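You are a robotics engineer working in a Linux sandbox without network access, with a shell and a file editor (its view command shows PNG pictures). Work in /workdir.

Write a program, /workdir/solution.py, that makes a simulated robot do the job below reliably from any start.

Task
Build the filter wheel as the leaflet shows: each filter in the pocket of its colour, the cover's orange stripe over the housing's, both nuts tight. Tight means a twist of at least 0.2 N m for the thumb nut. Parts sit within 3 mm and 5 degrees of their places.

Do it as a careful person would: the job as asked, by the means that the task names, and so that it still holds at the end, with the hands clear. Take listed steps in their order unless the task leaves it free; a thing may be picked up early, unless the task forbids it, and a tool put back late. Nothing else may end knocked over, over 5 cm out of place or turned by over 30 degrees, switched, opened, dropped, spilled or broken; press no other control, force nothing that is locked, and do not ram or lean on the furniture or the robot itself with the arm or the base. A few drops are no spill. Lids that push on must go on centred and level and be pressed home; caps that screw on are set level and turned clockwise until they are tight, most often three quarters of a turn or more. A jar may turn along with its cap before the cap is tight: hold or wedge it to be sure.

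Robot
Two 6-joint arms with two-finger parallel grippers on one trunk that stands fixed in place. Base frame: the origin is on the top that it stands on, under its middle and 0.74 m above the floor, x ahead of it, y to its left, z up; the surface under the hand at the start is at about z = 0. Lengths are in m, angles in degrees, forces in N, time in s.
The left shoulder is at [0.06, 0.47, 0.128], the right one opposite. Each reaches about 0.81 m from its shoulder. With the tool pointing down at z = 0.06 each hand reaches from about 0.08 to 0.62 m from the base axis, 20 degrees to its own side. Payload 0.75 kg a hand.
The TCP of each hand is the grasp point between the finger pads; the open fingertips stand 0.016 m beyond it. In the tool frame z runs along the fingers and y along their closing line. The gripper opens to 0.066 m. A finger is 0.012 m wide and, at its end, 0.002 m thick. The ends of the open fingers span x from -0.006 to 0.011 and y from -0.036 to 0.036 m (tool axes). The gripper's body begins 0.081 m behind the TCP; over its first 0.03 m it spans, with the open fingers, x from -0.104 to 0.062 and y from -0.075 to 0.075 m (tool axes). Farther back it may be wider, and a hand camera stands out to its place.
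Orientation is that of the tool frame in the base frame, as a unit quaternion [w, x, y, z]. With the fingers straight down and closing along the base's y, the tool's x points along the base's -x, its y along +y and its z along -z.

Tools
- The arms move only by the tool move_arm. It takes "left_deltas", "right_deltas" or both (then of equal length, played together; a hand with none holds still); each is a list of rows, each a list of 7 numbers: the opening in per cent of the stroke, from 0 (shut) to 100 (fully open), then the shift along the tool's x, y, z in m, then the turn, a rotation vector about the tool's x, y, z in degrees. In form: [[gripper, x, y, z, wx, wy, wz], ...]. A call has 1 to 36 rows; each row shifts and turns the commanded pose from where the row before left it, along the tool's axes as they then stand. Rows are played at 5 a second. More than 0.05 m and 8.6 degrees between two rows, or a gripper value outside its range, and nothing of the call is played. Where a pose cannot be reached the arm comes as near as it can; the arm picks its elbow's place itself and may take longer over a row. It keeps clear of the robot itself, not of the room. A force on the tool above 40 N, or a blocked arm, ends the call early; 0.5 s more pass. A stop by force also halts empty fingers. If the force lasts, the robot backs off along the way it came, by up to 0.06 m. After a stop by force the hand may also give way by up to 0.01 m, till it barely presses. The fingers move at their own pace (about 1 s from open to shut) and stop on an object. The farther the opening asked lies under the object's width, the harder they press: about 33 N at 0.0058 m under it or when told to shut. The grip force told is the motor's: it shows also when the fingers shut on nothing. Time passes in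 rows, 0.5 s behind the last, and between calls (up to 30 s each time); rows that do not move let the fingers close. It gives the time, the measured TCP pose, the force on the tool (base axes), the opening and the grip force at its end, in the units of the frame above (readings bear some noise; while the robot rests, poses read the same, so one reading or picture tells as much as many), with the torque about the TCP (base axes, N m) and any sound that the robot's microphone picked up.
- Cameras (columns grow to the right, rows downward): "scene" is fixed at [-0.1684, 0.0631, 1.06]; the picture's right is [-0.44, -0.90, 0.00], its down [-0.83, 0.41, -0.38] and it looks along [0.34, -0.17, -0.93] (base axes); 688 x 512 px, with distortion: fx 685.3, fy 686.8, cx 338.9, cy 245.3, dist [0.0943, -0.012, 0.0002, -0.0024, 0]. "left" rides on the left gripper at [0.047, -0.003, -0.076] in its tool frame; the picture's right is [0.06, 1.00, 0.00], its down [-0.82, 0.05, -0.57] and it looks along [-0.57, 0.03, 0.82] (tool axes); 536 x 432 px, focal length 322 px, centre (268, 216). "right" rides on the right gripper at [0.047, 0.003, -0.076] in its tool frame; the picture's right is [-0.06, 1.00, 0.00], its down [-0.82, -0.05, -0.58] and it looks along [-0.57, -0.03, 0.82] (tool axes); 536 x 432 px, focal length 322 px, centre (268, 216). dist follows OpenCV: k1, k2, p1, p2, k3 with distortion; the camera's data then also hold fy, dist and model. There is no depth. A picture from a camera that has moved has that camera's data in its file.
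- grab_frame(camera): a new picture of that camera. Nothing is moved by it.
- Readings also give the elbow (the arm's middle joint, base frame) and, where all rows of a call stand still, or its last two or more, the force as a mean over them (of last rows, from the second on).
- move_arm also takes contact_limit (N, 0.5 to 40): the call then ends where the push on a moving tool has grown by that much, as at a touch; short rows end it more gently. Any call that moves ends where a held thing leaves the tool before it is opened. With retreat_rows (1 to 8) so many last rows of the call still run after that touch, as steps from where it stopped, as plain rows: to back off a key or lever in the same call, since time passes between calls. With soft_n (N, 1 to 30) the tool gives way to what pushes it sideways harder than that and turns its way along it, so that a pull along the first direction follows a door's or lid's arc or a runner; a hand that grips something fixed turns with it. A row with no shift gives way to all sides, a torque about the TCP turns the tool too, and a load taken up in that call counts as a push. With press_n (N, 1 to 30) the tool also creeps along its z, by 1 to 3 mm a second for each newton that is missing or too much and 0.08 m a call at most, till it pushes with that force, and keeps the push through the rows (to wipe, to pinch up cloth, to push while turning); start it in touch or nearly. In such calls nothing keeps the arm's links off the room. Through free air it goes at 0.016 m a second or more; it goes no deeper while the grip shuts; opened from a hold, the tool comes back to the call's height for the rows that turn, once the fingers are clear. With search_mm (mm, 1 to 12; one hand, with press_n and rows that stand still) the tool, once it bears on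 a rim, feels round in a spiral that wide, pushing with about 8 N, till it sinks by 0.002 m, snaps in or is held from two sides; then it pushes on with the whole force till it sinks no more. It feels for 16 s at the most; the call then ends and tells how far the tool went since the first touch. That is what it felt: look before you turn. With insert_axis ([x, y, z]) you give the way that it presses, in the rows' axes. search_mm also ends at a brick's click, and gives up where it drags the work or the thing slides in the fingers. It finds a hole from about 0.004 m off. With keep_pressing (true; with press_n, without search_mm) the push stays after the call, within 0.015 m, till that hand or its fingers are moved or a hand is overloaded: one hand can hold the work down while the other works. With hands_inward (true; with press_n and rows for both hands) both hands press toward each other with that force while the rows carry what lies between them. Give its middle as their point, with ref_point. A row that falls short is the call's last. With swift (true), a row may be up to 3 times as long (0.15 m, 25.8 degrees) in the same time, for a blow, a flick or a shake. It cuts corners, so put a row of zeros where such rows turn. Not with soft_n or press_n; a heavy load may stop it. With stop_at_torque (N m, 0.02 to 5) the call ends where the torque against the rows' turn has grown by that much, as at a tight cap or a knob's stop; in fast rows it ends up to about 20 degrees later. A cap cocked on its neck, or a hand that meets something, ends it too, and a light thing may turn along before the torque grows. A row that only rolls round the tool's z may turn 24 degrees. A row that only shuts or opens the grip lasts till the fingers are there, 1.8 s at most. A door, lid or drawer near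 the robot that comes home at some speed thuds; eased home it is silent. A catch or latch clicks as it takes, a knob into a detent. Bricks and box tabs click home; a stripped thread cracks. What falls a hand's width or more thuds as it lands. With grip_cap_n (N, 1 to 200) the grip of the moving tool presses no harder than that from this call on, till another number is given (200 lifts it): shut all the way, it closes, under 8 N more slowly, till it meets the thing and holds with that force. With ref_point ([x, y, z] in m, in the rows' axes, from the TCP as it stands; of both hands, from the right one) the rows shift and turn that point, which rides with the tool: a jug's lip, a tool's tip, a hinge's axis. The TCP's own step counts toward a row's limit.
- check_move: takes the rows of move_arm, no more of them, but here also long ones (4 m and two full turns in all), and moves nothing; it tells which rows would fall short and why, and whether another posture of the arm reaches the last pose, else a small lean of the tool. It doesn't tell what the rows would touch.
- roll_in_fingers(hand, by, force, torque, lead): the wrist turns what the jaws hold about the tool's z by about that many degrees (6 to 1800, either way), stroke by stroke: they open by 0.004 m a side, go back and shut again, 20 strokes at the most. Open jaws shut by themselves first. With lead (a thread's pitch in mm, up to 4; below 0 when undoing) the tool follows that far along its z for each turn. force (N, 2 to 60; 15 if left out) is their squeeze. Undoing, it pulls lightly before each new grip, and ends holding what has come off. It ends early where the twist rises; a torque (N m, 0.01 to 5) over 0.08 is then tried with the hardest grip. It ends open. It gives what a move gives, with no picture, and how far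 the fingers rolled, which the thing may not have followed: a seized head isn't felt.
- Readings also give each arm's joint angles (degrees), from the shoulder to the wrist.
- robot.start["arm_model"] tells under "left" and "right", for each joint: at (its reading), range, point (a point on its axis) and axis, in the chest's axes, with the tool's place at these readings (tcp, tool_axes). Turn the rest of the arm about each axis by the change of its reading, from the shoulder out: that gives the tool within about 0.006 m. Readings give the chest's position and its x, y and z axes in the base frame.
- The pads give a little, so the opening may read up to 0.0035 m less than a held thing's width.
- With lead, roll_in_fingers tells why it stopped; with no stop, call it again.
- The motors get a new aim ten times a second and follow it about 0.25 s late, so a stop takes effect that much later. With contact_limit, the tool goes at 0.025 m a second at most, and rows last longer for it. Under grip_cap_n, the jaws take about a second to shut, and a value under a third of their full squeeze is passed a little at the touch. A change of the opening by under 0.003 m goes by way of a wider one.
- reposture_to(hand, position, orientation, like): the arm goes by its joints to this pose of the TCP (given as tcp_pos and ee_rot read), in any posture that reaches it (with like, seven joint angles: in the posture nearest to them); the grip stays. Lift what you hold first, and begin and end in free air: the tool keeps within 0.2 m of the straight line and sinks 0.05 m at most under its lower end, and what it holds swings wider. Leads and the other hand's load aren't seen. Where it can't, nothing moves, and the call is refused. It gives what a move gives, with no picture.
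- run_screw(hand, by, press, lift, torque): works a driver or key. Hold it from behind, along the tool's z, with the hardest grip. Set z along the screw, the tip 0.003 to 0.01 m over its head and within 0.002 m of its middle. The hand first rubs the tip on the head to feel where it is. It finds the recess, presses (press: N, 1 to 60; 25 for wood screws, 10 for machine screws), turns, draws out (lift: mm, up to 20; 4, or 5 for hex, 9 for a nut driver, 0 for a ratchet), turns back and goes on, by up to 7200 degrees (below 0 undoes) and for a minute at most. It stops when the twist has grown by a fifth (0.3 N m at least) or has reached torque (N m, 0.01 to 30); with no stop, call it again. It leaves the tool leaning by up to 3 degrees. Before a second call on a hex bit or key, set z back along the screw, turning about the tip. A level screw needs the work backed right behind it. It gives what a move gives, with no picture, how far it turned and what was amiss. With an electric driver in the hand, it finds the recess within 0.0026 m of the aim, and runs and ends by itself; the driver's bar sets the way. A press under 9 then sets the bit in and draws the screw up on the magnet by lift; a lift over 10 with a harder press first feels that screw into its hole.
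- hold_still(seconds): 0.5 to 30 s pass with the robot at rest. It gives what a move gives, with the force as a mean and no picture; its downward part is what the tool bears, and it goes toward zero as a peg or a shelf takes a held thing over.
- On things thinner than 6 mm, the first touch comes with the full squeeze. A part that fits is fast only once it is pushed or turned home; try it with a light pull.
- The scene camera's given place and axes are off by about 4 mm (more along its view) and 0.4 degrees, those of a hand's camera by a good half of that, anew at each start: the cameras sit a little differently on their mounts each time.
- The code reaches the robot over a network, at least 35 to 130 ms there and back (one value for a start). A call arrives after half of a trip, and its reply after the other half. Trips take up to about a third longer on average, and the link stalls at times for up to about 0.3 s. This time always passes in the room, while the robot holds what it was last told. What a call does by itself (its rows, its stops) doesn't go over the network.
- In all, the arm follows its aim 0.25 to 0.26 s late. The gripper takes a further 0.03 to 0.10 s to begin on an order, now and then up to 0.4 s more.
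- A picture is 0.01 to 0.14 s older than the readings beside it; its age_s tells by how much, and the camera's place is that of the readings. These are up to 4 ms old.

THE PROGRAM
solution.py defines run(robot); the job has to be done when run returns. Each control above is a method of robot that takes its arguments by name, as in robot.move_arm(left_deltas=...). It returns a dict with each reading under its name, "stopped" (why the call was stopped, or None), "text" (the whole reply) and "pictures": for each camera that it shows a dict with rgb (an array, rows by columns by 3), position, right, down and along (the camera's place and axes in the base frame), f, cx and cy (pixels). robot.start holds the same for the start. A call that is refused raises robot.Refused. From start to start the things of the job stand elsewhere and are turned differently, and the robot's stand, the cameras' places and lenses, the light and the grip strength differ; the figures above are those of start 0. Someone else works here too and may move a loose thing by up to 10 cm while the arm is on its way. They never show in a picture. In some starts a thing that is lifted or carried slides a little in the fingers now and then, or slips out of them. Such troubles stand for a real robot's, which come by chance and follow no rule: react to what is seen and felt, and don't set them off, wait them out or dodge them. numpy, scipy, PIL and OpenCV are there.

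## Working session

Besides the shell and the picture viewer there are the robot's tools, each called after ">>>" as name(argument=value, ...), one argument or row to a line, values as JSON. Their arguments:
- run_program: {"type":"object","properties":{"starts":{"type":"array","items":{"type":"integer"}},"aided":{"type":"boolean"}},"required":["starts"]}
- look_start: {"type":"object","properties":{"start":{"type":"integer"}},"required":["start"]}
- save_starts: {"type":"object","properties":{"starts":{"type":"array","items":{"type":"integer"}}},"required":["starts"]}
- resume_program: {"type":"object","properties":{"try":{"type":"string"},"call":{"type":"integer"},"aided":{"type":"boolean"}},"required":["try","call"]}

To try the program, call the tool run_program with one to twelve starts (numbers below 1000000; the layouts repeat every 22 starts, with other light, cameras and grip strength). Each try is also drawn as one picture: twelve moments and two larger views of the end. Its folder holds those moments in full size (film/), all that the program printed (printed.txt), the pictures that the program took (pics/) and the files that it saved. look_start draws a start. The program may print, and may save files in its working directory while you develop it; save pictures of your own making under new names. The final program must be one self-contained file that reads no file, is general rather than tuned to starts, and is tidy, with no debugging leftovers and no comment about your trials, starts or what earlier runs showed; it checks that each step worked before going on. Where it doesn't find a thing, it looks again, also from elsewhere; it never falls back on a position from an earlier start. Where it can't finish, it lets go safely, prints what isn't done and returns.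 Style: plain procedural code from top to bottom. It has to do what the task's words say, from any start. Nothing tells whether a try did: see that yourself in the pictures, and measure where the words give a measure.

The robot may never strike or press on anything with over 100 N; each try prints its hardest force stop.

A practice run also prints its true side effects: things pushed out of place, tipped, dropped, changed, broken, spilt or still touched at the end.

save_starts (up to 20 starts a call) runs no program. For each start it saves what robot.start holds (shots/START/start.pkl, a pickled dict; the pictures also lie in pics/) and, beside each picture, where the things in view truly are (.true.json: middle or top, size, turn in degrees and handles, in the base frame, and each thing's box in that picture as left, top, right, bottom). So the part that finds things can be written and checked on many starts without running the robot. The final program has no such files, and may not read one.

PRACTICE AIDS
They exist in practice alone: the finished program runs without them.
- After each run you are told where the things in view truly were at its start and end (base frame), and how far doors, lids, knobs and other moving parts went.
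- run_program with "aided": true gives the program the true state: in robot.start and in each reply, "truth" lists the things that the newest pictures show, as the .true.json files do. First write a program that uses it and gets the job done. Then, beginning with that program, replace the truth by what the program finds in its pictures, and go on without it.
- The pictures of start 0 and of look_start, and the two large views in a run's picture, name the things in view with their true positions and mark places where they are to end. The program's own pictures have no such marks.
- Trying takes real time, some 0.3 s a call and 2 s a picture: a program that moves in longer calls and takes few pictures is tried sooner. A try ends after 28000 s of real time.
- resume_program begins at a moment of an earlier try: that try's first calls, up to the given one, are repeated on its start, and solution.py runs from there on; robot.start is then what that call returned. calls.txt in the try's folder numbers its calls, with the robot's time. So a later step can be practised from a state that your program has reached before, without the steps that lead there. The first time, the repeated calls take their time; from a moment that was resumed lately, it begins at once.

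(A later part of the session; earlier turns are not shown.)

View /workdir/view/a.png

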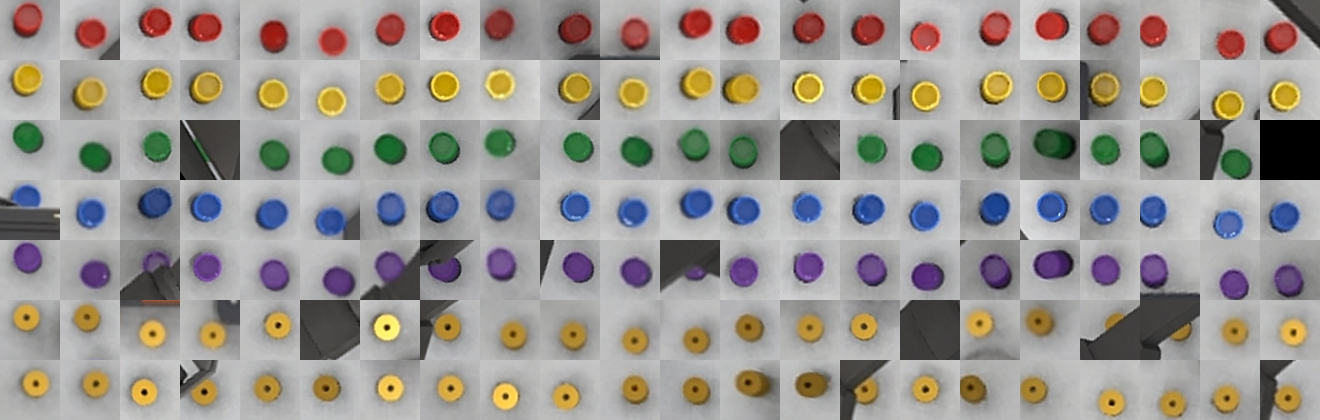

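```bash
cd /workdir; ls; ls dev runs; cat dev/kin.py dev/base.py
```

```text
dev
pics
runs
shots
solution.py
start0
view
dev:
__pycache__
ba.py
base.py
cal.py
cal2.py
col.py
fing.py
fing2.py
fing3.py
geo_h.py
geo_h2.py
geo_p.py
kin.py
mont.py
rect.py
vis.py

runs:
002_start1
004_start0
005_start0
006_start0
007_start0
import numpy as np
from scipy.spatial.transform import Rotation as Rot
def q2R(q): return Rot.from_quat([q[1],q[2],q[3],q[0]]).as_matrix()
def mk(R,p):
    T=np.eye(4);T[:3,:3]=R;T[:3,3]=p;return T
J=[0,1,3,4,5,6]
def armmodel(start,h):
    m=start['arm_model'][h]; c=np.array(start['chest position'])
    ax=np.array(m['axis'])[J]; ax/=np.linalg.norm(ax,axis=1)[:,None]
    R=Rot.from_matrix(np.array(m['tool_axes']).T).as_matrix()
    return dict(at=np.radians(m['at'])[J],ax=ax,pt=np.array(m['point'])[J]+c,T=mk(R,np.array(m['tcp'])+c))
def fk(m,q,jac=False):
    T=np.eye(4);Jm=[]
    for a,p,d in zip(m['ax'],m['pt'],q-m['at']):
        Jm.append((T[:3,:3]@a,T[:3,:3]@p+T[:3,3]))
        R=Rot.from_rotvec(a*d).as_matrix(); T=T@mk(R,p-R@p)
    T=T@m['T']
    if jac: return T,np.array([np.r_[np.cross(a,T[:3,3]-p),a] for a,p in Jm]).T
    return T
def ik(m,T,q):
    q=q.copy()
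    for i in range(30):
        Tc,Jm=fk(m,q,True)
        e=np.r_[T[:3,3]-Tc[:3,3],Rot.from_matrix(T[:3,:3]@Tc[:3,:3].T).as_rotvec()]
        if np.abs(e).max()<1e-7: break
        q+=np.clip(np.linalg.solve(Jm.T@Jm+1e-7*np.eye(6),Jm.T@e),-.3,.3)
    return q
import numpy as np, pickle, os, time
from kin import *
np.set_printoptions(precision=2,suppress=True,linewidth=200)
def R2q(R):
    q=Rot.from_matrix(R).as_quat(); return [q[3],q[0],q[1],q[2]]
DOWN=np.diag([-1.,1,-1])
def down(yaw,pitch=0,roll=0): return Rot.from_euler('ZYX',[yaw,pitch,roll],degrees=True).as_matrix()@DOWN
G={'log':[],'cmd':{},'grip':{'left':100,'right':100}}
def init(robot):
    G['robot']=robot; G['r']=robot.start
    G['m']={h:armmodel(robot.start,h) for h in('left','right')}
    for h in('left','right'): G['cmd'][h]=meas(h)
def meas(h): return mk(q2R(G['r'][h+'_ee_rot']),G['r'][h+'_tcp_pos'])
def qm(h): return ik(G['m'][h],meas(h),np.radians(G['r'][h+'_joint angles'])[J])
def rep(h,r,tag=''):
    G['r']=r; r['cmd']={k:v.copy() for k,v in G['cmd'].items()}; r['tag']=tag; G['log'].append(r)
    q=qm(h); qc=ik(G['m'][h],G['cmd'][h],q); Jm=fk(G['m'][h],q,True)[1]
    print(h[0],tag,r['clock'],'cmd',(G['cmd'][h][:3,3]*1000).round(0),'err',((meas(h)-G['cmd'][h])[:3,3]*1000).round(1),'qerr',np.degrees(q-qc),'tau',Jm.T@np.r_[r[h+'_force'],r[h+'_torque']],r['stopped'] or '', 'REACH' if 'reach' in r['text'] else '')
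    return r
def rows_to(T0,T,g,step=0.03,ang=7,n=1):
    R0=T0[:3,:3]; rv=Rot.from_matrix(R0.T@T[:3,:3]).as_rotvec(); d=T[:3,3]-T0[:3,3]
    n=int(max(n,np.ceil(np.linalg.norm(d)/step),np.ceil(np.degrees(np.linalg.norm(rv))/ang)))
    rows=[];Rc=R0
    for i in range(n):
        rows.append([g,*(Rc.T@d/n),*np.degrees(rv/n)]); Rc=Rc@Rot.from_rotvec(rv/n).as_matrix()
    return rows
def go(h,p,R=None,g=None,tag='',step=0.03,n=1,hold=0,**kw):
    if g is not None: G['grip'][h]=g
    g=G['grip'][h]
    T=mk(G['cmd'][h][:3,:3] if R is None else R,p)
    r=G['robot'].move_arm(**{h+'_deltas':rows_to(G['cmd'][h],T,g,step,n=n)+[[g,0,0,0,0,0,0]]*hold},**kw)
    G['cmd'][h]=T
    return rep(h,r,tag)
def rel(h,d,**kw): return go(h,G['cmd'][h][:3,3]+np.array(d)/1000,**kw)
def repo(h,p,R,**kw):
    r=G['robot'].reposture_to(hand=h,position=list(p),orientation=R2q(R),**kw); G['cmd'][h]=mk(R,p); return rep(h,r,'repo')
def still(h,s): return rep(h,G['robot'].hold_still(seconds=s),'still')
def pic(c,tag=''):
    r=G['robot'].grab_frame(camera=c); r['last']={k:v for k,v in G['r'].items() if k!='pictures'}; r['tag']=tag; G['log'].append(r); return r['pictures'][c]
def save(): pickle.dump(G['log'],open('log.pkl','wb'))
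```

```bash
cd /workdir; cat dev/vis.py dev/geo_h.py dev/geo_p.py
```

```text
import numpy as np, cv2
from scipy.spatial.transform import Rotation as Rot
from kin import mk,q2R
GREY=np.array([1.,1,1])/3
def inv(T): return mk(T[:3,:3].T,-T[:3,:3].T@T[:3,3])
def ap(T,P): return P@T[:3,:3].T+T[:3,3]
def campose(p): return mk(Rot.from_matrix(np.array([p['right'],p['down'],p['along']]).T).as_matrix(),p['position'])
def mkview(p):
    return dict(img=p['rgb'].astype(np.float32),f=np.array([p['f'],p.get('fy',p['f'])]),c=np.array([p['cx'],p['cy']])-0.5,dist=np.array(p.get('dist',np.zeros(5)),float),T=campose(p),free=np.ones(p['rgb'].shape[:2],np.uint8))
def proj(v,P):
    x=P[...,:2]/np.maximum(P[...,2:],1e-3); k1,k2,p1,p2,k3=v['dist']
    if k1 or k2:
        r2=np.minimum((x**2).sum(-1,keepdims=True),1.5); a,b=x[...,:1],x[...,1:]
        x=x*(1+r2*(k1+r2*(k2+r2*k3)))+np.concatenate([2*p1*a*b+p2*(r2+2*a*a),p1*(r2+2*b*b)+2*p2*a*b],-1)
    return x*v['f']+v['c']
def rays(v,uv):
    K=np.array([[v['f'][0],0,v['c'][0]],[0,v['f'][1],v['c'][1]],[0,0,1]])
    x=cv2.undistortPoints(np.array(uv,float).reshape(-1,1,2),K,v['dist']).reshape(-1,2)
    return np.c_[x,np.ones(len(x))]
# edge rows: point(3) tangent(3) outward(3) colour step(3) id(1)
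def edges(P,t,o,w,k=0):
    P=np.atleast_2d(P);n=len(P)
    return np.c_[P,np.broadcast_to(t,(n,3)),np.broadcast_to(o,(n,3)),np.broadcast_to(w,(n,3)),np.full(n,k)]
def circle(x,y,z,r,w,n,k=0,a0=0,a1=2*np.pi):
    a=a0+(np.arange(n)+.5)/n*(a1-a0); o=np.c_[np.cos(a),np.sin(a),0*a]
    return edges(o*r+[x,y,z],np.c_[-o[:,1],o[:,0],0*a],o,w,k)
def line(a,b,o,w,n,k=0,m=0.):
    a=np.array(a,float);b=np.array(b,float);s=m+(1-2*m)*(np.arange(n)+.5)/n
    return edges(a+s[:,None]*(b-a),(b-a)/np.linalg.norm(b-a),o,w,k)
def flanks(x,y,z0,z1,r,eye,w,n,k=0):
    d=eye[:2]-[x,y];L=np.linalg.norm(d);b=np.arccos(min(r/L,1));out=[]
    for s in(-1,1):
        a=np.arctan2(d[1],d[0])+s*b;o=np.array([np.cos(a),np.sin(a),0])
        out.append(line(o*r+[x,y,z0],o*r+[x,y,z1],o,w,n,k))
    return np.vstack(out)
def image_edges(v,X,E):
    P=ap(X,E[:,:3]);uv=proj(v,P)
    t=proj(v,P+1e-4*E[:,3:6]@X[:3,:3].T)-uv;t/=np.linalg.norm(t,axis=1)[:,None]+1e-12
    n=np.c_[t[:,1],-t[:,0]]
    o=proj(v,P+1e-4*E[:,6:9]@X[:3,:3].T)-uv
    n*=np.where((n*o).sum(1)<0,-1,1)[:,None]
    return uv,n,P[:,2]
def isfree(v,uv,m=3):
    H,W=v['free'].shape;u=np.round(uv).astype(int)
    ok=(u[:,0]>=m)&(u[:,0]<W-m)&(u[:,1]>=m)&(u[:,1]<H-m)
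    ok[ok]=v['free'][u[ok,1],u[ok,0]]>0
    return ok
def search(v,uv,n,w,reach):
    s=np.arange(-reach-1.5,reach+1.51,.5);t=np.c_[-n[:,1],n[:,0]];prof=0
    for k in(-1.,0,1.):
        xy=(uv[:,None]+s[None,:,None]*n[:,None]+k*t[:,None]).astype(np.float32)
        prof=prof+cv2.remap(v['img'],xy[...,0],xy[...,1],cv2.INTER_LINEAR,borderMode=cv2.BORDER_REPLICATE)/3
    g=(prof[:,4:]-prof[:,:-4]+prof[:,3:-1]-prof[:,1:-3])/3;s=s[2:-2]
    sc=np.where(np.abs(w).sum(1)[:,None]>0,(g*w[:,None]).sum(2),np.sqrt((g**2).mean(2)))
    peak=(sc[:,1:-1]>=sc[:,:-2])&(sc[:,1:-1]>sc[:,2:])
    i=np.argmax(np.where(peak,np.sqrt(np.maximum(sc[:,1:-1],0))*np.exp(-.5*(s[1:-1]/reach)**2),-1),1)+1
    r=np.arange(len(uv));a,b,c=sc[r,i-1],sc[r,i],sc[r,i+1]
    d=s[i]+.25*np.clip((a-c)/np.minimum(a-2*b+c,-1e-6),-1,1)
    return d,np.where(peak[r,i-1],b,0)
def match(v,X,E,reach,thr=2.5):
    uv,n,z=image_edges(v,X,E);ok=isfree(v,uv)&(z>.02);idx=np.nonzero(ok)[0]
    if len(idx)==0: return idx,uv[idx],n[idx],np.zeros(0),0
    d,g=search(v,uv[idx],n[idx],E[idx,9:12],reach);tgt=uv[idx]+d[:,None]*n[idx]
    ok=(g>thr)&isfree(v,tgt)
    return idx[ok],tgt[ok],n[idx][ok],np.minimum(g[ok]/10,1),len(idx)
def nudge(d): return mk(Rot.from_rotvec(d[3:]).as_matrix(),d[:3])
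def diff(A,B):
    D=inv(A)@B; return np.r_[D[:3,3],Rot.from_matrix(D[:3,:3]).as_rotvec()]
def fit(v,X,model,sig=(.05,.05,.05,.2,.2,.2),reaches=(8,5,3,2,2),X0=None):
    X0=X if X0 is None else X0;Wp=np.diag(1/np.array(sig)**2)
    for reach in reaches:
        E=model(inv(X)[:3,3]);E=E[E[:,12]>=0]
        idx,tgt,n,wt,seen=match(v,X,E,reach)
        if len(idx)<8: return X,dict(n=0,seen=seen,share=0,rms=9,cov=np.linalg.inv(Wp),E=E,idx=idx,res=np.zeros(len(idx)))
        P=E[idx,:3]
        for it in range(4):
            uv=proj(v,ap(X,P));res=((tgt-uv)*n).sum(1)
            Jm=np.stack([((proj(v,ap(X@nudge(d),P))-uv)*n).sum(1)/1e-6 for d in np.eye(6)*1e-6],1)
            w=wt/(1+(res/(.2*reach))**2)/.5**2
            A=Jm.T@(Jm*w[:,None])+Wp
            X=X@nudge(np.linalg.solve(A,Jm.T@(w*res)-Wp@diff(X0,X)))
    res=((tgt-proj(v,ap(X,P)))*n).sum(1);good=np.abs(res)<.8
    return X,dict(n=int(good.sum()),seen=seen,share=good.sum()/seen,rms=float(np.sqrt(np.mean(res[good]**2))) if good.any() else 9,cov=np.linalg.inv(A),E=E,idx=idx,res=res)
def coarse(v,X,model,span=40,rolls=(0,),scales=(1,)):
    E=model(inv(X)[:3,3]);E=E[E[:,12]>=0];E=E[::max(1,len(E)//220)]
    if 'grad' not in v:
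        b=cv2.GaussianBlur(v['img'],(0,0),1.5);fr=v['free'][...,None]
        v['grad']=np.concatenate([cv2.Sobel(b,-1,1,0)*fr,cv2.Sobel(b,-1,0,1)*fr],2)/8
    H,W=v['free'].shape;best=(-1,X);G=np.pad(v['grad'],((2*span,2*span),(2*span,2*span),(0,0)))
    for roll in rolls:
      for sc in scales:
        Xr=X@nudge([0,0,0,0,0,np.radians(roll)]);Xr[:3,3]*=sc
        uv,n,z=image_edges(v,Xr,E);S=np.zeros((span+1,span+1))
        for (a,b),m,w,zz in zip(np.round(uv).astype(int),n,E[:,9:12],z):
            if zz>.02 and -span<=a<W+span and -span<=b<H+span and w.any():
                S+=np.clip(G[b+span:b+3*span+1:2,a+span:a+3*span+1:2]@np.r_[m[0]*w,m[1]*w].astype(np.float32),-2,6)
        j,i=np.unravel_index(S.argmax(),S.shape)
        if S[j,i]>best[0]:
            c=uv[isfree(v,uv)].mean(0) if isfree(v,uv).any() else v['c']
            r=rays(v,[c,c+[2*i-span,2*j-span]]);r/=np.linalg.norm(r,axis=1)[:,None]
            best=(S[j,i],nudge(np.r_[0,0,0,np.cross(r[0],r[1])])@Xr)
    return best[1]
def draw(v,X,info,im=None,s=2,gam=.6):
    if im is None: im=cv2.resize((255*(v['img'][...,::-1]/255)**gam*(.75+.25*v['free'][...,None])).astype(np.uint8),None,fx=s,fy=s,interpolation=cv2.INTER_CUBIC)
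    E=info['E'];uv=proj(v,ap(X,E[:,:3]));col=np.tile([255,80,0],(len(E),1))
    col[info['idx']]=np.where(np.abs(info['res'])[:,None]<.8,[0,220,0],[0,0,255])
    for p,c,f in zip(uv,col,isfree(v,uv)):
        if f: cv2.circle(im,tuple(int(a) for a in np.round(((p+.5)*s-.5)*8)),10,c.tolist(),-1,cv2.LINE_AA,3)
    return im
def mount(h):
    s=1 if h=='left' else -1
    return mk(Rot.from_matrix(np.array([[.0583*s,.9983,0],[-.8177,.0478*s,-.5736],[-.5726,.0335*s,.8192]]).T).as_matrix(),[.047,-.003*s,-.076])
def finger_points(op,s):
    return np.array([[8.75,s*(op*500+.4),16.6],[-1.2,s*op*500,15.6],[15.9,s*(op*500+15.8),-19.1],[-21,s*(op*500+5.4),-39.1]])/1000
def finger_edges(op):
    E=[]
    for s in(-1,1):
        A,B,C,D=finger_points(op,s)
        E+=[line(A,B,[0,-s,0],GREY,10,0,.15),line(A,C,[1,0,0],GREY,16,1,.04),line(B,D,[0,-s,0],GREY,24,2,.04)]
    return np.vstack(E)
def mask_fingers(v,M,op):
    m=np.zeros_like(v['free'])
    for s in(-1,1):
        A,B,C,D=proj(v,ap(inv(M),finger_points(op,s)))
        far=lambda a,b:a+(b-a)*900/np.linalg.norm(b-a)
        C2=A+(C-A)*min(1,55/max(C[1]-A[1],1))
        cv2.fillPoly(m,[np.int32([A,B,far(B,D),[268+s*900,900],[268+s*900,C2[1]-35],C2] if op<.05 else [A,B,far(B,D),[268+s*900,900],far(A,C)])],1)
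    v['free']=v['free']*(1-cv2.dilate(m,cv2.getStructuringElement(cv2.MORPH_ELLIPSE,(9,9))))
def handview(p,h,op):
    v=mkview(p);v['hand']=h;v['op']=op
    X=coarse(v,inv(mount(h)),lambda e:finger_edges(op),span=16)
    X,info=fit(v,inv(mount(h)),lambda e:finger_edges(op),sig=(.002,.002,.003,.004,.004,.004),reaches=(16,10,5,3,2))
    v['M']=inv(X);v['minfo']=info
    mask_fingers(v,v['M'],op)
    return v
from ba import *
ORANGE=np.array([.6,0,-.6])
def hide(E,bad): E=E.copy();E[bad,12]=-1;return E
def hm(P,eye):
    p={k:x/1000 for k,x in P.items()};a,b,H,rc=p['a'],p['b'],p['H'],p['rc'];E=[]
    for z,k in((H,0),(0,1)):
        O=[line([s*a,-b+rc,z],[s*a,b-rc,z],[s,0,0],GREY,30,k) for s in(-1,1)]+[line([-a+rc,s*b,z],[a-rc,s*b,z],[0,s,0],GREY,30,k) for s in(-1,1)]
        O+=[circle(sx*(a-rc),sy*(b-rc),z,rc,GREY,4,k+2,i*np.pi/2,(i+1)*np.pi/2) for i,(sx,sy) in enumerate([(1,1),(-1,1),(-1,-1),(1,-1)])]
        O=np.vstack(O);facing=((eye-O[:,:3])*O[:,6:9]).sum(1)>0
        E.append(hide(O,(facing if z else ~facing)|((np.abs(O[:,0])<.016)&(z==0))))
    C=circle(0,0,H,p['R'],GREY,90,4);E.append(hide(C,((eye-C[:,:3])*C[:,6:9]).sum(1)>-.02))
    C=circle(0,0,p['zf'],p['R'],-GREY,90,5);E.append(hide(C,((eye-C[:,:3])*C[:,6:9]).sum(1)>-.02))
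    C=circle(0,0,p['zw'],p['rw'],-GREY,40,6);fac=((eye-C[:,:3])*C[:,6:9]).sum(1)>0;E.append(hide(C,fac))
    C=circle(0,0,p['zf'],p['rw'],-GREY,40,7);E.append(hide(C,~fac))
    s0,s1,w=p['s0'],p['s1'],p['sw']
    E+=[line([s0,-w,H],[s0,w,H],[-1,0,0],-ORANGE,24,8),line([s1,-w,H],[s1,w,H],[1,0,0],-ORANGE,24,9)]+[line([s0,s*w,H],[s1,s*w,H],[0,s,0],-ORANGE,3,10,.15) for s in(-1,1)]
    for i in '12': E.append(flanks(p['x'+i],p['y'+i],H+.002,H+.018,p['rs'],eye,-GREY,8,10+int(i)))
    E.append(flanks(0,0,p['zw']+.002,p['zw']+.02,p['rsh'],eye,[0,0,0],8,13))
    E=np.vstack(E)
    d=eye-E[:,:3];t=(H-E[:,2])/d[:,2];q=E[:,:2]+d[:,:2]*t[:,None]
    return hide(E,np.isin(E[:,12],(5,6,7,13))&(np.linalg.norm(q,axis=1)>p['R']-.001))
PH=dict(a=77,b=76,H=34,rc=7,R=63,zf=8,zw=10,rw=16,s0=-73,s1=-64,sw=45,x1=62,y1=-61,x2=-52,y2=61,rs=3,rsh=4)
if __name__=='__main__':
    V=load_views('005_start0',['housing'])
    W=mk(np.eye(3),[.232,.022,0]);Xs=[];ims=[]
    for v in V:
        m=lambda e:hm(PH,e)
        X=coarse(v,inv(v['T'])@W,m,span=50,rolls=(-4,-2,0,2,4),scales=(.95,1,1.05))
        X,info=fit(v,X,m,sig=(.01,.01,.01,.05,.05,.05),reaches=(10,8,5,3,2));Xs.append(X);ims.append(draw(v,X,info))
        d=diff(W,v['T']@X);print(v['hand'],info['n'],info['seen'],round(info['rms'],2),d[:3]*1000,np.degrees(d[3:]),diff(mount(v['hand']),v['M'])[:3]*1000)
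    sheet(ims,'../view/a.png',4,.95)
    pickle.dump((V,Xs),open('/tmp/VH.pkl','wb'))
from geo_h import *
import sys
COL=dict(red=[1,-.5,-.5],yellow=[.55,.45,-1],green=[-.75,1,-.25],blue=[-.85,-.15,1],purple=[.25,-1,.75],nut=[.75,.25,-1])
COL={k:.6*np.array(x) for k,x in COL.items()}
ANG=dict(red=0,yellow=-72,green=-144,blue=144,purple=72)
def behind(E,eye,x,y,z0,z1,r):
    bad=np.zeros(len(E),bool);d=eye-E[:,:3]
    for z in np.linspace(z0,z1,5):
        t=(z-E[:,2])/d[:,2];bad|=(t>1e-4)&(np.linalg.norm(E[:,:2]+d[:,:2]*t[:,None]-[x,y],axis=1)<r)
    return hide(E,bad)
def facing(E,eye): return ((eye-E[:,:3])*E[:,6:9]).sum(1)>0
def dm(P,eye):
    p={k:x/1000 for k,x in P.items()};E=[]
    for k,a in ANG.items():
        x,y=p['rp']*np.cos(np.radians(a)),p['rp']*np.sin(np.radians(a))
        E+=[circle(x,y,p['zt'],p['ro'],-COL[k],28,0),circle(x,y,p['zt'],p['ri'],COL[k],28,1)]
    C=circle(0,0,p['zt'],p['R'],[0,0,0],60,2);E.append(C)
    E=[behind(np.vstack(E),eye,0,0,p['zt'],p['zh'],p['rh']+.001)]
    E+=[circle(0,0,p['zh'],p['rh'],[0,0,0],30,3),circle(0,0,p['zh'],p['rc'],GREY,12,4),circle(p['xp'],0,p['zh'],p['rpin'],GREY,10,5)]
    return np.vstack(E)
PD=dict(rp=42,zt=9,ro=17,ri=14.5,R=60.5,rh=15,zh=23,rc=4.3,xp=-9.5,rpin=2.6)
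def fm(P,eye,c):
    p={k:x/1000 for k,x in P.items()};w=-COL[c]
    T=circle(0,0,p['zt'],p['r'],w,60,0);f=facing(T,eye);T[f,9:12]=0;T[f,12]=1
    B=circle(0,0,p['zb'],p['r'],w,60,2);E=[T,hide(B,~facing(B,eye)),flanks(0,0,p['zb']+.001,p['zt']-.001,p['r'],eye,w,6,3)]
    if c=='nut': E.append(circle(0,0,p['zt'],p['ri'],GREY,16,4))
    else:
        C=circle(0,0,p['zt'],p['ri'],GREY,50,4);E.append(hide(C,facing(C,eye)))
        C=circle(0,0,p['z0'],p['rf'],GREY,50,5);E.append(hide(C,~facing(C,eye)))
    return np.vstack(E)
PF=dict(zt=17,r=14,zb=5,ri=11.5,z0=0,rf=13.5);PN=dict(zt=15,r=13,zb=5,ri=3.2)
def cm(P,eye):
    p={k:x/1000 for k,x in P.items()};s0,s1,w,z=p['s0'],p['s1'],p['sw'],p['zt'];a=p['a'];rc=.008
    E=[line([s0,-w,z],[s0,w,z],[-1,0,0],-ORANGE,24,0),line([s1,-w,z],[s1,w,z],[1,0,0],-ORANGE,24,1)]+[line([s0,s*w,z],[s1,s*w,z],[0,s,0],-ORANGE,4,2,.15) for s in(-1,1)]
    E.append(circle(0,0,z,p['rc'],[0,0,0],30,3))
    for s in(-1,1): E.append(circle(s*p['xb'],-s*p['xb'],z,p['rb'],[0,0,0],14,4))
    O=np.vstack([line([s*a,-a+rc,z],[s*a,a-rc,z],[s,0,0],GREY,24,5) for s in(-1,1)]+[line([-a+rc,s*a,z],[a-rc,s*a,z],[0,s,0],GREY,24,5) for s in(-1,1)])
    O[facing(O,eye),2]=p['z0'];E.append(hide(O,(O[:,0]<-.07)&(np.abs(O[:,1])<.05)))
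    E=[behind(np.vstack(E),eye,p['xp'],0,z,p['zp'],p['rp']+.001)]
    T=circle(p['xp'],0,p['zp'],p['rp'],GREY,50,6);f=facing(T,eye);T[f,9:12]*=-1;T[f,12]=7
    B=circle(p['xp'],0,z,p['rp'],GREY,50,8)
    E+=[T,hide(B,~facing(B,eye)),flanks(p['xp'],0,z,p['zp'],p['rp'],eye,GREY,6,9)]
    C=circle(p['xp'],0,p['zp'],p['rpi'],GREY,40,10);E.append(hide(C,facing(C,eye)))
    return np.vstack(E)
PC=dict(s0=-76,s1=-68,sw=45.4,zt=4,z0=0,a=77,rc=17,xb=60,rb=7,xp=42,zp=21,rp=18,rpi=12.5)
def Rz(d): return Rot.from_euler('z',d,degrees=True).as_matrix()
if __name__=='__main__':
    V6=pickle.load(open('/tmp/V6.pkl','rb'));V5=load_views('005_start0',['disc','cover']);ims=[]
    for tag,model,P,W,fixed in [('disc',dm,PD,mk(Rz(7),[.29,.213,0]),['zh','R']),('cover',cm,PC,mk(Rz(157+90),[.263,-.341,0]),['zp','xb']),
        ('nut',lambda P,e:fm(P,e,'nut'),PN,mk(Rz(0),[.145,.182,0]),['zt','r']),('purple',lambda P,e:fm(P,e,'purple'),PF,mk(Rz(0),[.087,.173,0]),['zt','r']),('yellow',lambda P,e:fm(P,e,'yellow'),PF,mk(Rz(0),[.156,-.155,0]),['zt','r'])]:
        V=[v for v in V6+V5 if v['tag']==tag];print(tag)
        for rnd in range(2):
            Xs=[]
            for v in V:
                m=lambda e:model(P,e)
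                X=coarse(v,inv(v['T'])@W,m,span=40,rolls=(-3,0,3),scales=(.96,1,1.04))
                X,info=fit(v,X,m,sig=(.01,.01,.01,.03,.03,.03),reaches=(8,5,3,2));Xs.append(X)
            P,Xs=bundle(V,Xs,model,P,fixed=fixed,reaches=(6,4,3,2))
        for j,(v,X) in enumerate(zip(V,Xs)):
            X,info=fit(v,X,m,sig=(.01,.01,.01,.05,.05,.05),reaches=(2,2))
            if j in(1,2,4)[:3 if tag=='cover' else 1 if tag!='disc' else 2]: ims.append(draw(v,X,info)[:560,180:880])
            D=v['T']@X@inv(W);print('  ',v['hand'],info['n'],info['seen'],round(info['rms'],2),((v['T']@X)[:3,3]-W[:3,3])*1000,Rot.from_matrix(D[:3,:3]).as_rotvec(degrees=True))
    sheet(ims,'../view/a.png',4,.95)
```

View /workdir/start0/pics/000_scene.png

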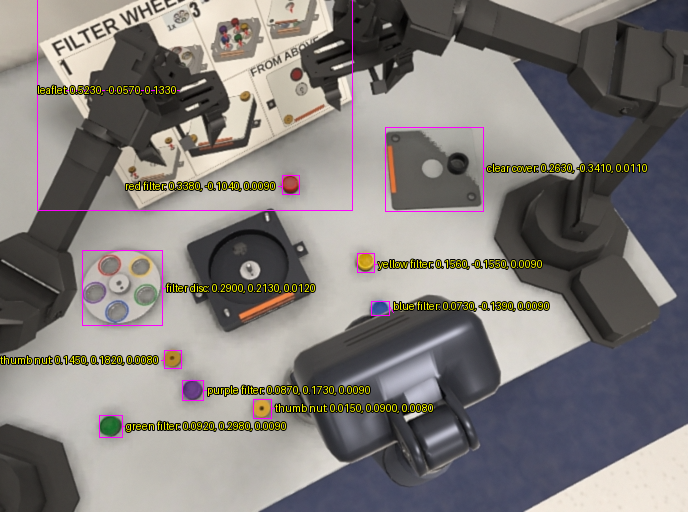

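```bash
cd /workdir; cat solution.py; cat dev/ba.py dev/rect.py dev/mont.py dev/col.py; ls runs/005_start0 runs/005_start0/pics | head -60; python -c "
import json;print(json.dumps(json.load(open('shots/0/pics/000_scene.true.json')))[:3000])"
```

```text
import sys; sys.path.insert(0,'/workdir/dev')
from base import *
from vis import handview,fit,coarse,inv,diff,mount
from geo_h import hm
PH=dict(a=76.8,b=76.8,H=32,rc=8.3,R=63.1,zf=9.1,zw=11.5,rw=15.5,s0=-75.7,s1=-67.9,sw=45.4,x1=60,y1=-60,x2=-60,y2=60,rs=3.04,rsh=3.9)
def path(h,Ts,tag=''):
    rows=[];T0=G['cmd'][h]
    for T in Ts: rows+=rows_to(T0,T,100,0.045,8);T0=T
    r=G['robot'].move_arm(**{h+'_deltas':rows});G['cmd'][h]=T0;G['r']=r
S={}
def see(h,T,tag):
    p=pic(h);v=handview(p,h,.066);m=lambda e:hm(PH,e);W=mk(np.eye(3),[.227,.021,0])
    X=coarse(v,inv(v['T'])@W,m) if 'W' not in S else inv(v['T'])@S['W']
    X,info=fit(v,X,m,sig=(.01,.01,.01,.05,.05,.05));S['W']=v['T']@X;S.setdefault('W0',S['W']);S.setdefault('M',v['M'])
    C=v['T']@inv(mount(h));Tv=S['W0']@inv(X)@inv(mount(h))
    f=lambda A:np.r_[(A-T)[:3,3]*1000,Rot.from_matrix(A[:3,:3]@T[:3,:3].T).as_rotvec(degrees=True)].round(2)
    q=qm(h);print(tag,'read',f(meas(h))[:3],'cam',f(C)[:3],'vis',f(Tv),'lag',np.degrees(q-ik(G['m'][h],G['cmd'][h],q)))
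def run(robot):
    init(robot);h='left';m=G['m'][h]
    repo(h,[0.215,0.02,0.12],down(0))
    rng=np.random.default_rng(0)
    d=np.radians([.8,3,2.4,1,-2,1.5])
    for k in range(8):
        T=mk(down(0),np.array([0.215,0.02,0.10])+np.r_[rng.normal(size=2)*.002,0]);q=ik(m,T,qm(h))
        ss=[1,1,.6,.3,.1,0] if k<4 else [1,1,.8,.6,.45,.3,.2,.1,.05,0]
        path(h,[fk(m,q-s*d) for s in ss]);see(h,T,f'{k} app')
        if k in(0,4):
            for t in(.5,2): G['r']=robot.hold_still(seconds=t);see(h,T,'   wait')
        if k in(1,2,5,6):
            for j in range(3):
                Ts=[]
                for i in range(1 if k%4==1 else 3): T=mk(T[:3,:3],T[:3,3]-[0,0,.006/(1 if k%4==1 else 3)]);Ts.append(T)
                path(h,Ts);see(h,T,'   down')
    go(h,[0.12,0.27,0.10],down(0));go(h,[0.17,0.27,0.05],down(0),g=0,hold=5)
    for lim in (4,8):
        go(h,[0.17,0.27,0.04]);go(h,[0.17,0.27,0.03],step=.003)
        r=go(h,[0.17,0.27,-0.01],step=.002,contact_limit=lim,tag='touch');print(meas(h)[:3,3]*1000,r['text'][-500:])
        c=G['cmd'][h].copy();G['cmd'][h]=meas(h);still(h,1);rel(h,(0,0,30));rel(h,(0,0,-10))
    save()
import pickle
from vis import *
np.set_printoptions(precision=2,suppress=True,linewidth=200)
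def bundle(views,Xs,model,P,fixed=(),reaches=(4,3,2,2),prior=3.):
    """model(P,eye)->edges with a fixed count of rows (id<0: hidden)"""
    names=[k for k in P if k not in fixed];P=dict(P);P0=dict(P)
    for reach in reaches:
        M=[]
        for v,X in zip(views,Xs):
            E=model(P,inv(X)[:3,3]);vis=np.nonzero(E[:,12]>=0)[0]
            idx,tgt,n,wt,_=match(v,X,E[vis],reach);M.append((vis[idx],tgt,n,wt))
        for it in range(3):
            k=len(names);A=np.zeros((k+6*len(views),)*2);b=np.zeros(len(A));R=[];I=[]
            A[:k,:k]=np.eye(k)/prior**2;b[:k]=[(P0[q]-P[q])/prior**2 for q in names]
            for j,(v,X,(idx,tgt,n,wt)) in enumerate(zip(views,Xs,M)):
                eye=inv(X)[:3,3];E=model(P,eye)[idx];uv=proj(v,ap(X,E[:,:3]));res=((tgt-uv)*n).sum(1)
                Jm=[((proj(v,ap(X,model({**P,q:P[q]+1e-3},eye)[idx,:3]))-uv)*n).sum(1)/1e-3 for q in names]
                Jm+=[((proj(v,ap(X@nudge(d),E[:,:3]))-uv)*n).sum(1)/1e-6 for d in np.eye(6)*1e-6]
                Jm=np.array(Jm).T;w=wt/(1+(res/(.2*reach))**2)/.5**2;ii=np.r_[:k,k+6*j:k+6*j+6]
                A[np.ix_(ii,ii)]+=Jm.T@(Jm*w[:,None]);b[ii]+=Jm.T@(w*res);R.append(res);I.append(E[:,12])
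                A[ii[k:],ii[k:]]+=1/np.array(v.get('sig',[.02]*3+[.05]*3))**2
                if 'X0' in v: b[ii[k:]]-=diff(v['X0'],X)/np.array(v['sig'])**2
            x=np.linalg.solve(A,b)
            for q,d in zip(names,x):P[q]+=d
            Xs=[X@nudge(x[k+6*j:k+6*j+6]) for j,X in enumerate(Xs)]
    sd=np.sqrt(np.diag(np.linalg.inv(A)))
    print(', '.join(f'{q}={P[q]:.2f}({s:.2f})' for q,s in zip(names,sd)))
    R=np.concatenate(R);I=np.concatenate(I)
    print(' '.join(f'[{int(i)}: n{(I==i).sum()} {np.median(R[I==i]):.2f}/{np.median(np.abs(R[I==i])):.2f}]' for i in np.unique(I)))
    return P,Xs
def load_views(run,tags=None):
    out=[]
    for r in pickle.load(open(f'../runs/{run}/log.pkl','rb')):
        if 'last' in r and r['pictures'] and (tags is None or r['tag'] in tags):
            h=list(r['pictures'])[0]
            if h=='scene': continue
            v=handview(r['pictures'][h],h,r['last'][h+'_opening']);v['last']=r['last'];v['tag']=r['tag'];out.append(v)
    return out
def sheet(ims,out,cols,scale=1):
    ims=[cv2.resize(i,(int(536*scale),int(432*scale)),interpolation=cv2.INTER_AREA) for i in ims]
    while len(ims)%cols: ims.append(ims[0]*0)
    cv2.imwrite(out,np.vstack([np.hstack(ims[i:i+cols]) for i in range(0,len(ims),cols)]))
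import pickle
from vis import *
def rect(v,z,x0,x1,y0,y1,res):
    xs=np.arange(x1,x0,-res);ys=np.arange(y1,y0,-res)
    P=np.stack(np.broadcast_arrays(xs[:,None],ys[None,:],z),-1)
    uv=proj(v,ap(inv(v['T']),P)).astype(np.float32)
    return cv2.remap(v['img'],uv[...,0],uv[...,1],cv2.INTER_CUBIC)
if __name__=='__main__':
    ims=[]
    for i in [0,1,4,5,7,13,14,15]:
        s=pickle.load(open(f'../shots/{i}/start.pkl','rb'));v=mkview(s['pictures']['scene'])
        im=rect(v,.035,.14,.39,-.125,.125,.0005)[:500,:500]
        im=(255*(np.clip(im,0,255)[...,::-1]/255)**.6).astype(np.uint8).copy()
        for k in range(0,500,20): cv2.line(im,(k,0),(k,5),(0,0,255));cv2.line(im,(0,k),(5,k),(0,0,255))
        ims.append(im)
    cv2.imwrite('../view/a.png',np.vstack([np.hstack(ims[:4]),np.hstack(ims[4:])]))
import sys, numpy as np, cv2, os
def mont(files,out,cols=3,scale=1.0,rot=True,crop=None):
    ims=[]
    for f in files:
        im=cv2.imread(f) if isinstance(f,str) else f
        if crop: im=im[crop[1]:crop[3],crop[0]:crop[2]]
        if rot and isinstance(f,str) and 'scene' not in f: im=im[::-1,::-1].copy()
        if ims: im=cv2.resize(im,(ims[0].shape[1],ims[0].shape[0]),interpolation=cv2.INTER_CUBIC)
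        else: im=cv2.resize(im,None,fx=scale,fy=scale,interpolation=cv2.INTER_CUBIC)
        if isinstance(f,str): cv2.putText(im,os.path.basename(f)[:-4],(4,16),0,0.5,(0,0,255),1)
        ims.append(im)
    while len(ims)%cols: ims.append(np.zeros_like(ims[0]))
    cv2.imwrite(out,np.vstack([np.hstack(ims[i:i+cols]) for i in range(0,len(ims),cols)]))
if __name__=='__main__':
    mont(sys.argv[4:],sys.argv[1],int(sys.argv[2]),float(sys.argv[3]))
import pickle,json
from rect import *
np.set_printoptions(precision=2,suppress=True,linewidth=200)
rows={};tiles={}
for i in range(22):
    s=pickle.load(open(f'../shots/{i}/start.pkl','rb'));v=mkview(s['pictures']['scene'])
    top=rect(v,.015,-.05,.5,-.5,.5,.002);ref=np.median(top[50:220,100:400].reshape(-1,3)[top[50:220,100:400].mean(2).ravel()>100],0)
    for t in json.load(open(f'../shots/{i}/pics/000_scene.true.json'))['things']:
        if t['size'][0]>.03: continue
        x,y=t['centre'][:2];im=rect(v,.015,x-.03,x+.03,y-.03,y+.03,.001)[:60,:60]/ref
        tiles.setdefault(t['name'],[]).append(im)
        sat=im.max(2)-im.min(2);m=sat>.6*sat.max()
        if sat.max()>.2: rows.setdefault(t['name'],[]).append(np.median(im[m],0))
for k,r in rows.items():
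    r=np.array(r);h=cv2.cvtColor(np.float32(r[None]),cv2.COLOR_RGB2HSV)[0];print(k,len(r),np.percentile(h,[0,10,50,90,100],axis=0).T.ravel())
T=[tiles[k] for k in tiles if k!='thumb nut']+[tiles['thumb nut'][:22],tiles['thumb nut'][22:]]
cv2.imwrite('../view/a.png',np.vstack([np.hstack((t+[t[0]*0]*22)[:22]) for t in T])[...,::-1]*190)
runs/005_start0:
calls.txt
film
film.png
log.pkl
pics
printed.txt
solution.py

runs/005_start0/pics:
000_left.json
000_left.png
000_right.json
000_right.png
000_scene.json
000_scene.png
043_left.json
043_left.png
046_left.json
046_left.png
048_left.json
048_left.png
050_left.json
050_left.png
053_left.json
053_left.png
055_left.json
055_left.png
058_left.json
058_left.png
060_left.json
060_left.png
063_left.json
063_left.png
065_left.json
065_left.png
068_left.json
068_left.png
071_left.json
071_left.png
073_left.json
073_left.png
076_left.json
076_left.png
078_left.json
078_left.png
081_left.json
081_left.png
083_left.json
083_left.png
085_left.json
085_left.png
088_left.json
088_left.png
090_left.json
090_left.png
095_right.json
095_right.png
097_right.json
097_right.png
{"time_s": 0.0, "things": [{"name": "filter disc", "centre": [0.29, 0.213, 0.012], "size": [0.121, 0.121, 0.023], "yaw": -83.0, "tilt": 0, "foot_top_z": [0.0, 0.023], "box": [82, 250, 162, 325]}, {"name": "red filter", "centre": [0.338, -0.104, 0.009], "size": [0.028, 0.028, 0.017], "yaw": 142.0, "tilt": 0, "foot_top_z": [0.0, 0.017], "box": [282, 175, 299, 194]}, {"name": "yellow filter", "centre": [0.156, -0.155, 0.009], "size": [0.028, 0.028, 0.017], "yaw": 135.0, "tilt": 0, "foot_top_z": [0.0, 0.017], "box": [357, 253, 374, 272]}, {"name": "green filter", "centre": [0.092, 0.298, 0.009], "size": [0.028, 0.028, 0.017], "yaw": -122.0, "tilt": 0, "foot_top_z": [0.0, 0.017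], "box": [99, 415, 122, 437]}, {"name": "blue filter", "centre": [0.073, -0.139, 0.009], "size": [0.028, 0.028, 0.017], "yaw": 7.0, "tilt": 0, "foot_top_z": [0.0, 0.017], "box": [371, 301, 389, 315]}, {"name": "purple filter", "centre": [0.087, 0.173, 0.009], "size": [0.028, 0.028, 0.017], "yaw": 139.0, "tilt": 0, "foot_top_z": [0.0, 0.017], "box": [182, 380, 203, 400]}, {"name": "clear cover", "centre": [0.263, -0.341, 0.011], "size": [0.154, 0.154, 0.021], "yaw": 157.0, "tilt": 0, "foot_top_z": [0.0, 0.021], "box": [385, 127, 483, 211]}, {"name": "thumb nut", "centre": [0.015, 0.09, 0.008], "size": [0.026, 0.026, 0.015], "yaw": -22.0, "tilt": 0, "foot_top_z": [0.0, 0.015], "box": [253, 399, 271, 418]}, {"name": "thumb nut", "centre": [0.145, 0.182, 0.008], "size": [0.026, 0.026, 0.015], "yaw": -180.0, "tilt": 0, "foot_top_z": [0.0, 0.015], "box": [164, 350, 181, 368]}, {"name": "leaflet", "centre": [0.523, -0.057, 0.133], "size": [0.42, 0.193, 0.265], "yaw": -85.0, "tilt": 0, "foot_top_z": [0.0, 0.265], "box": [37, -26, 352, 210]}]}
```

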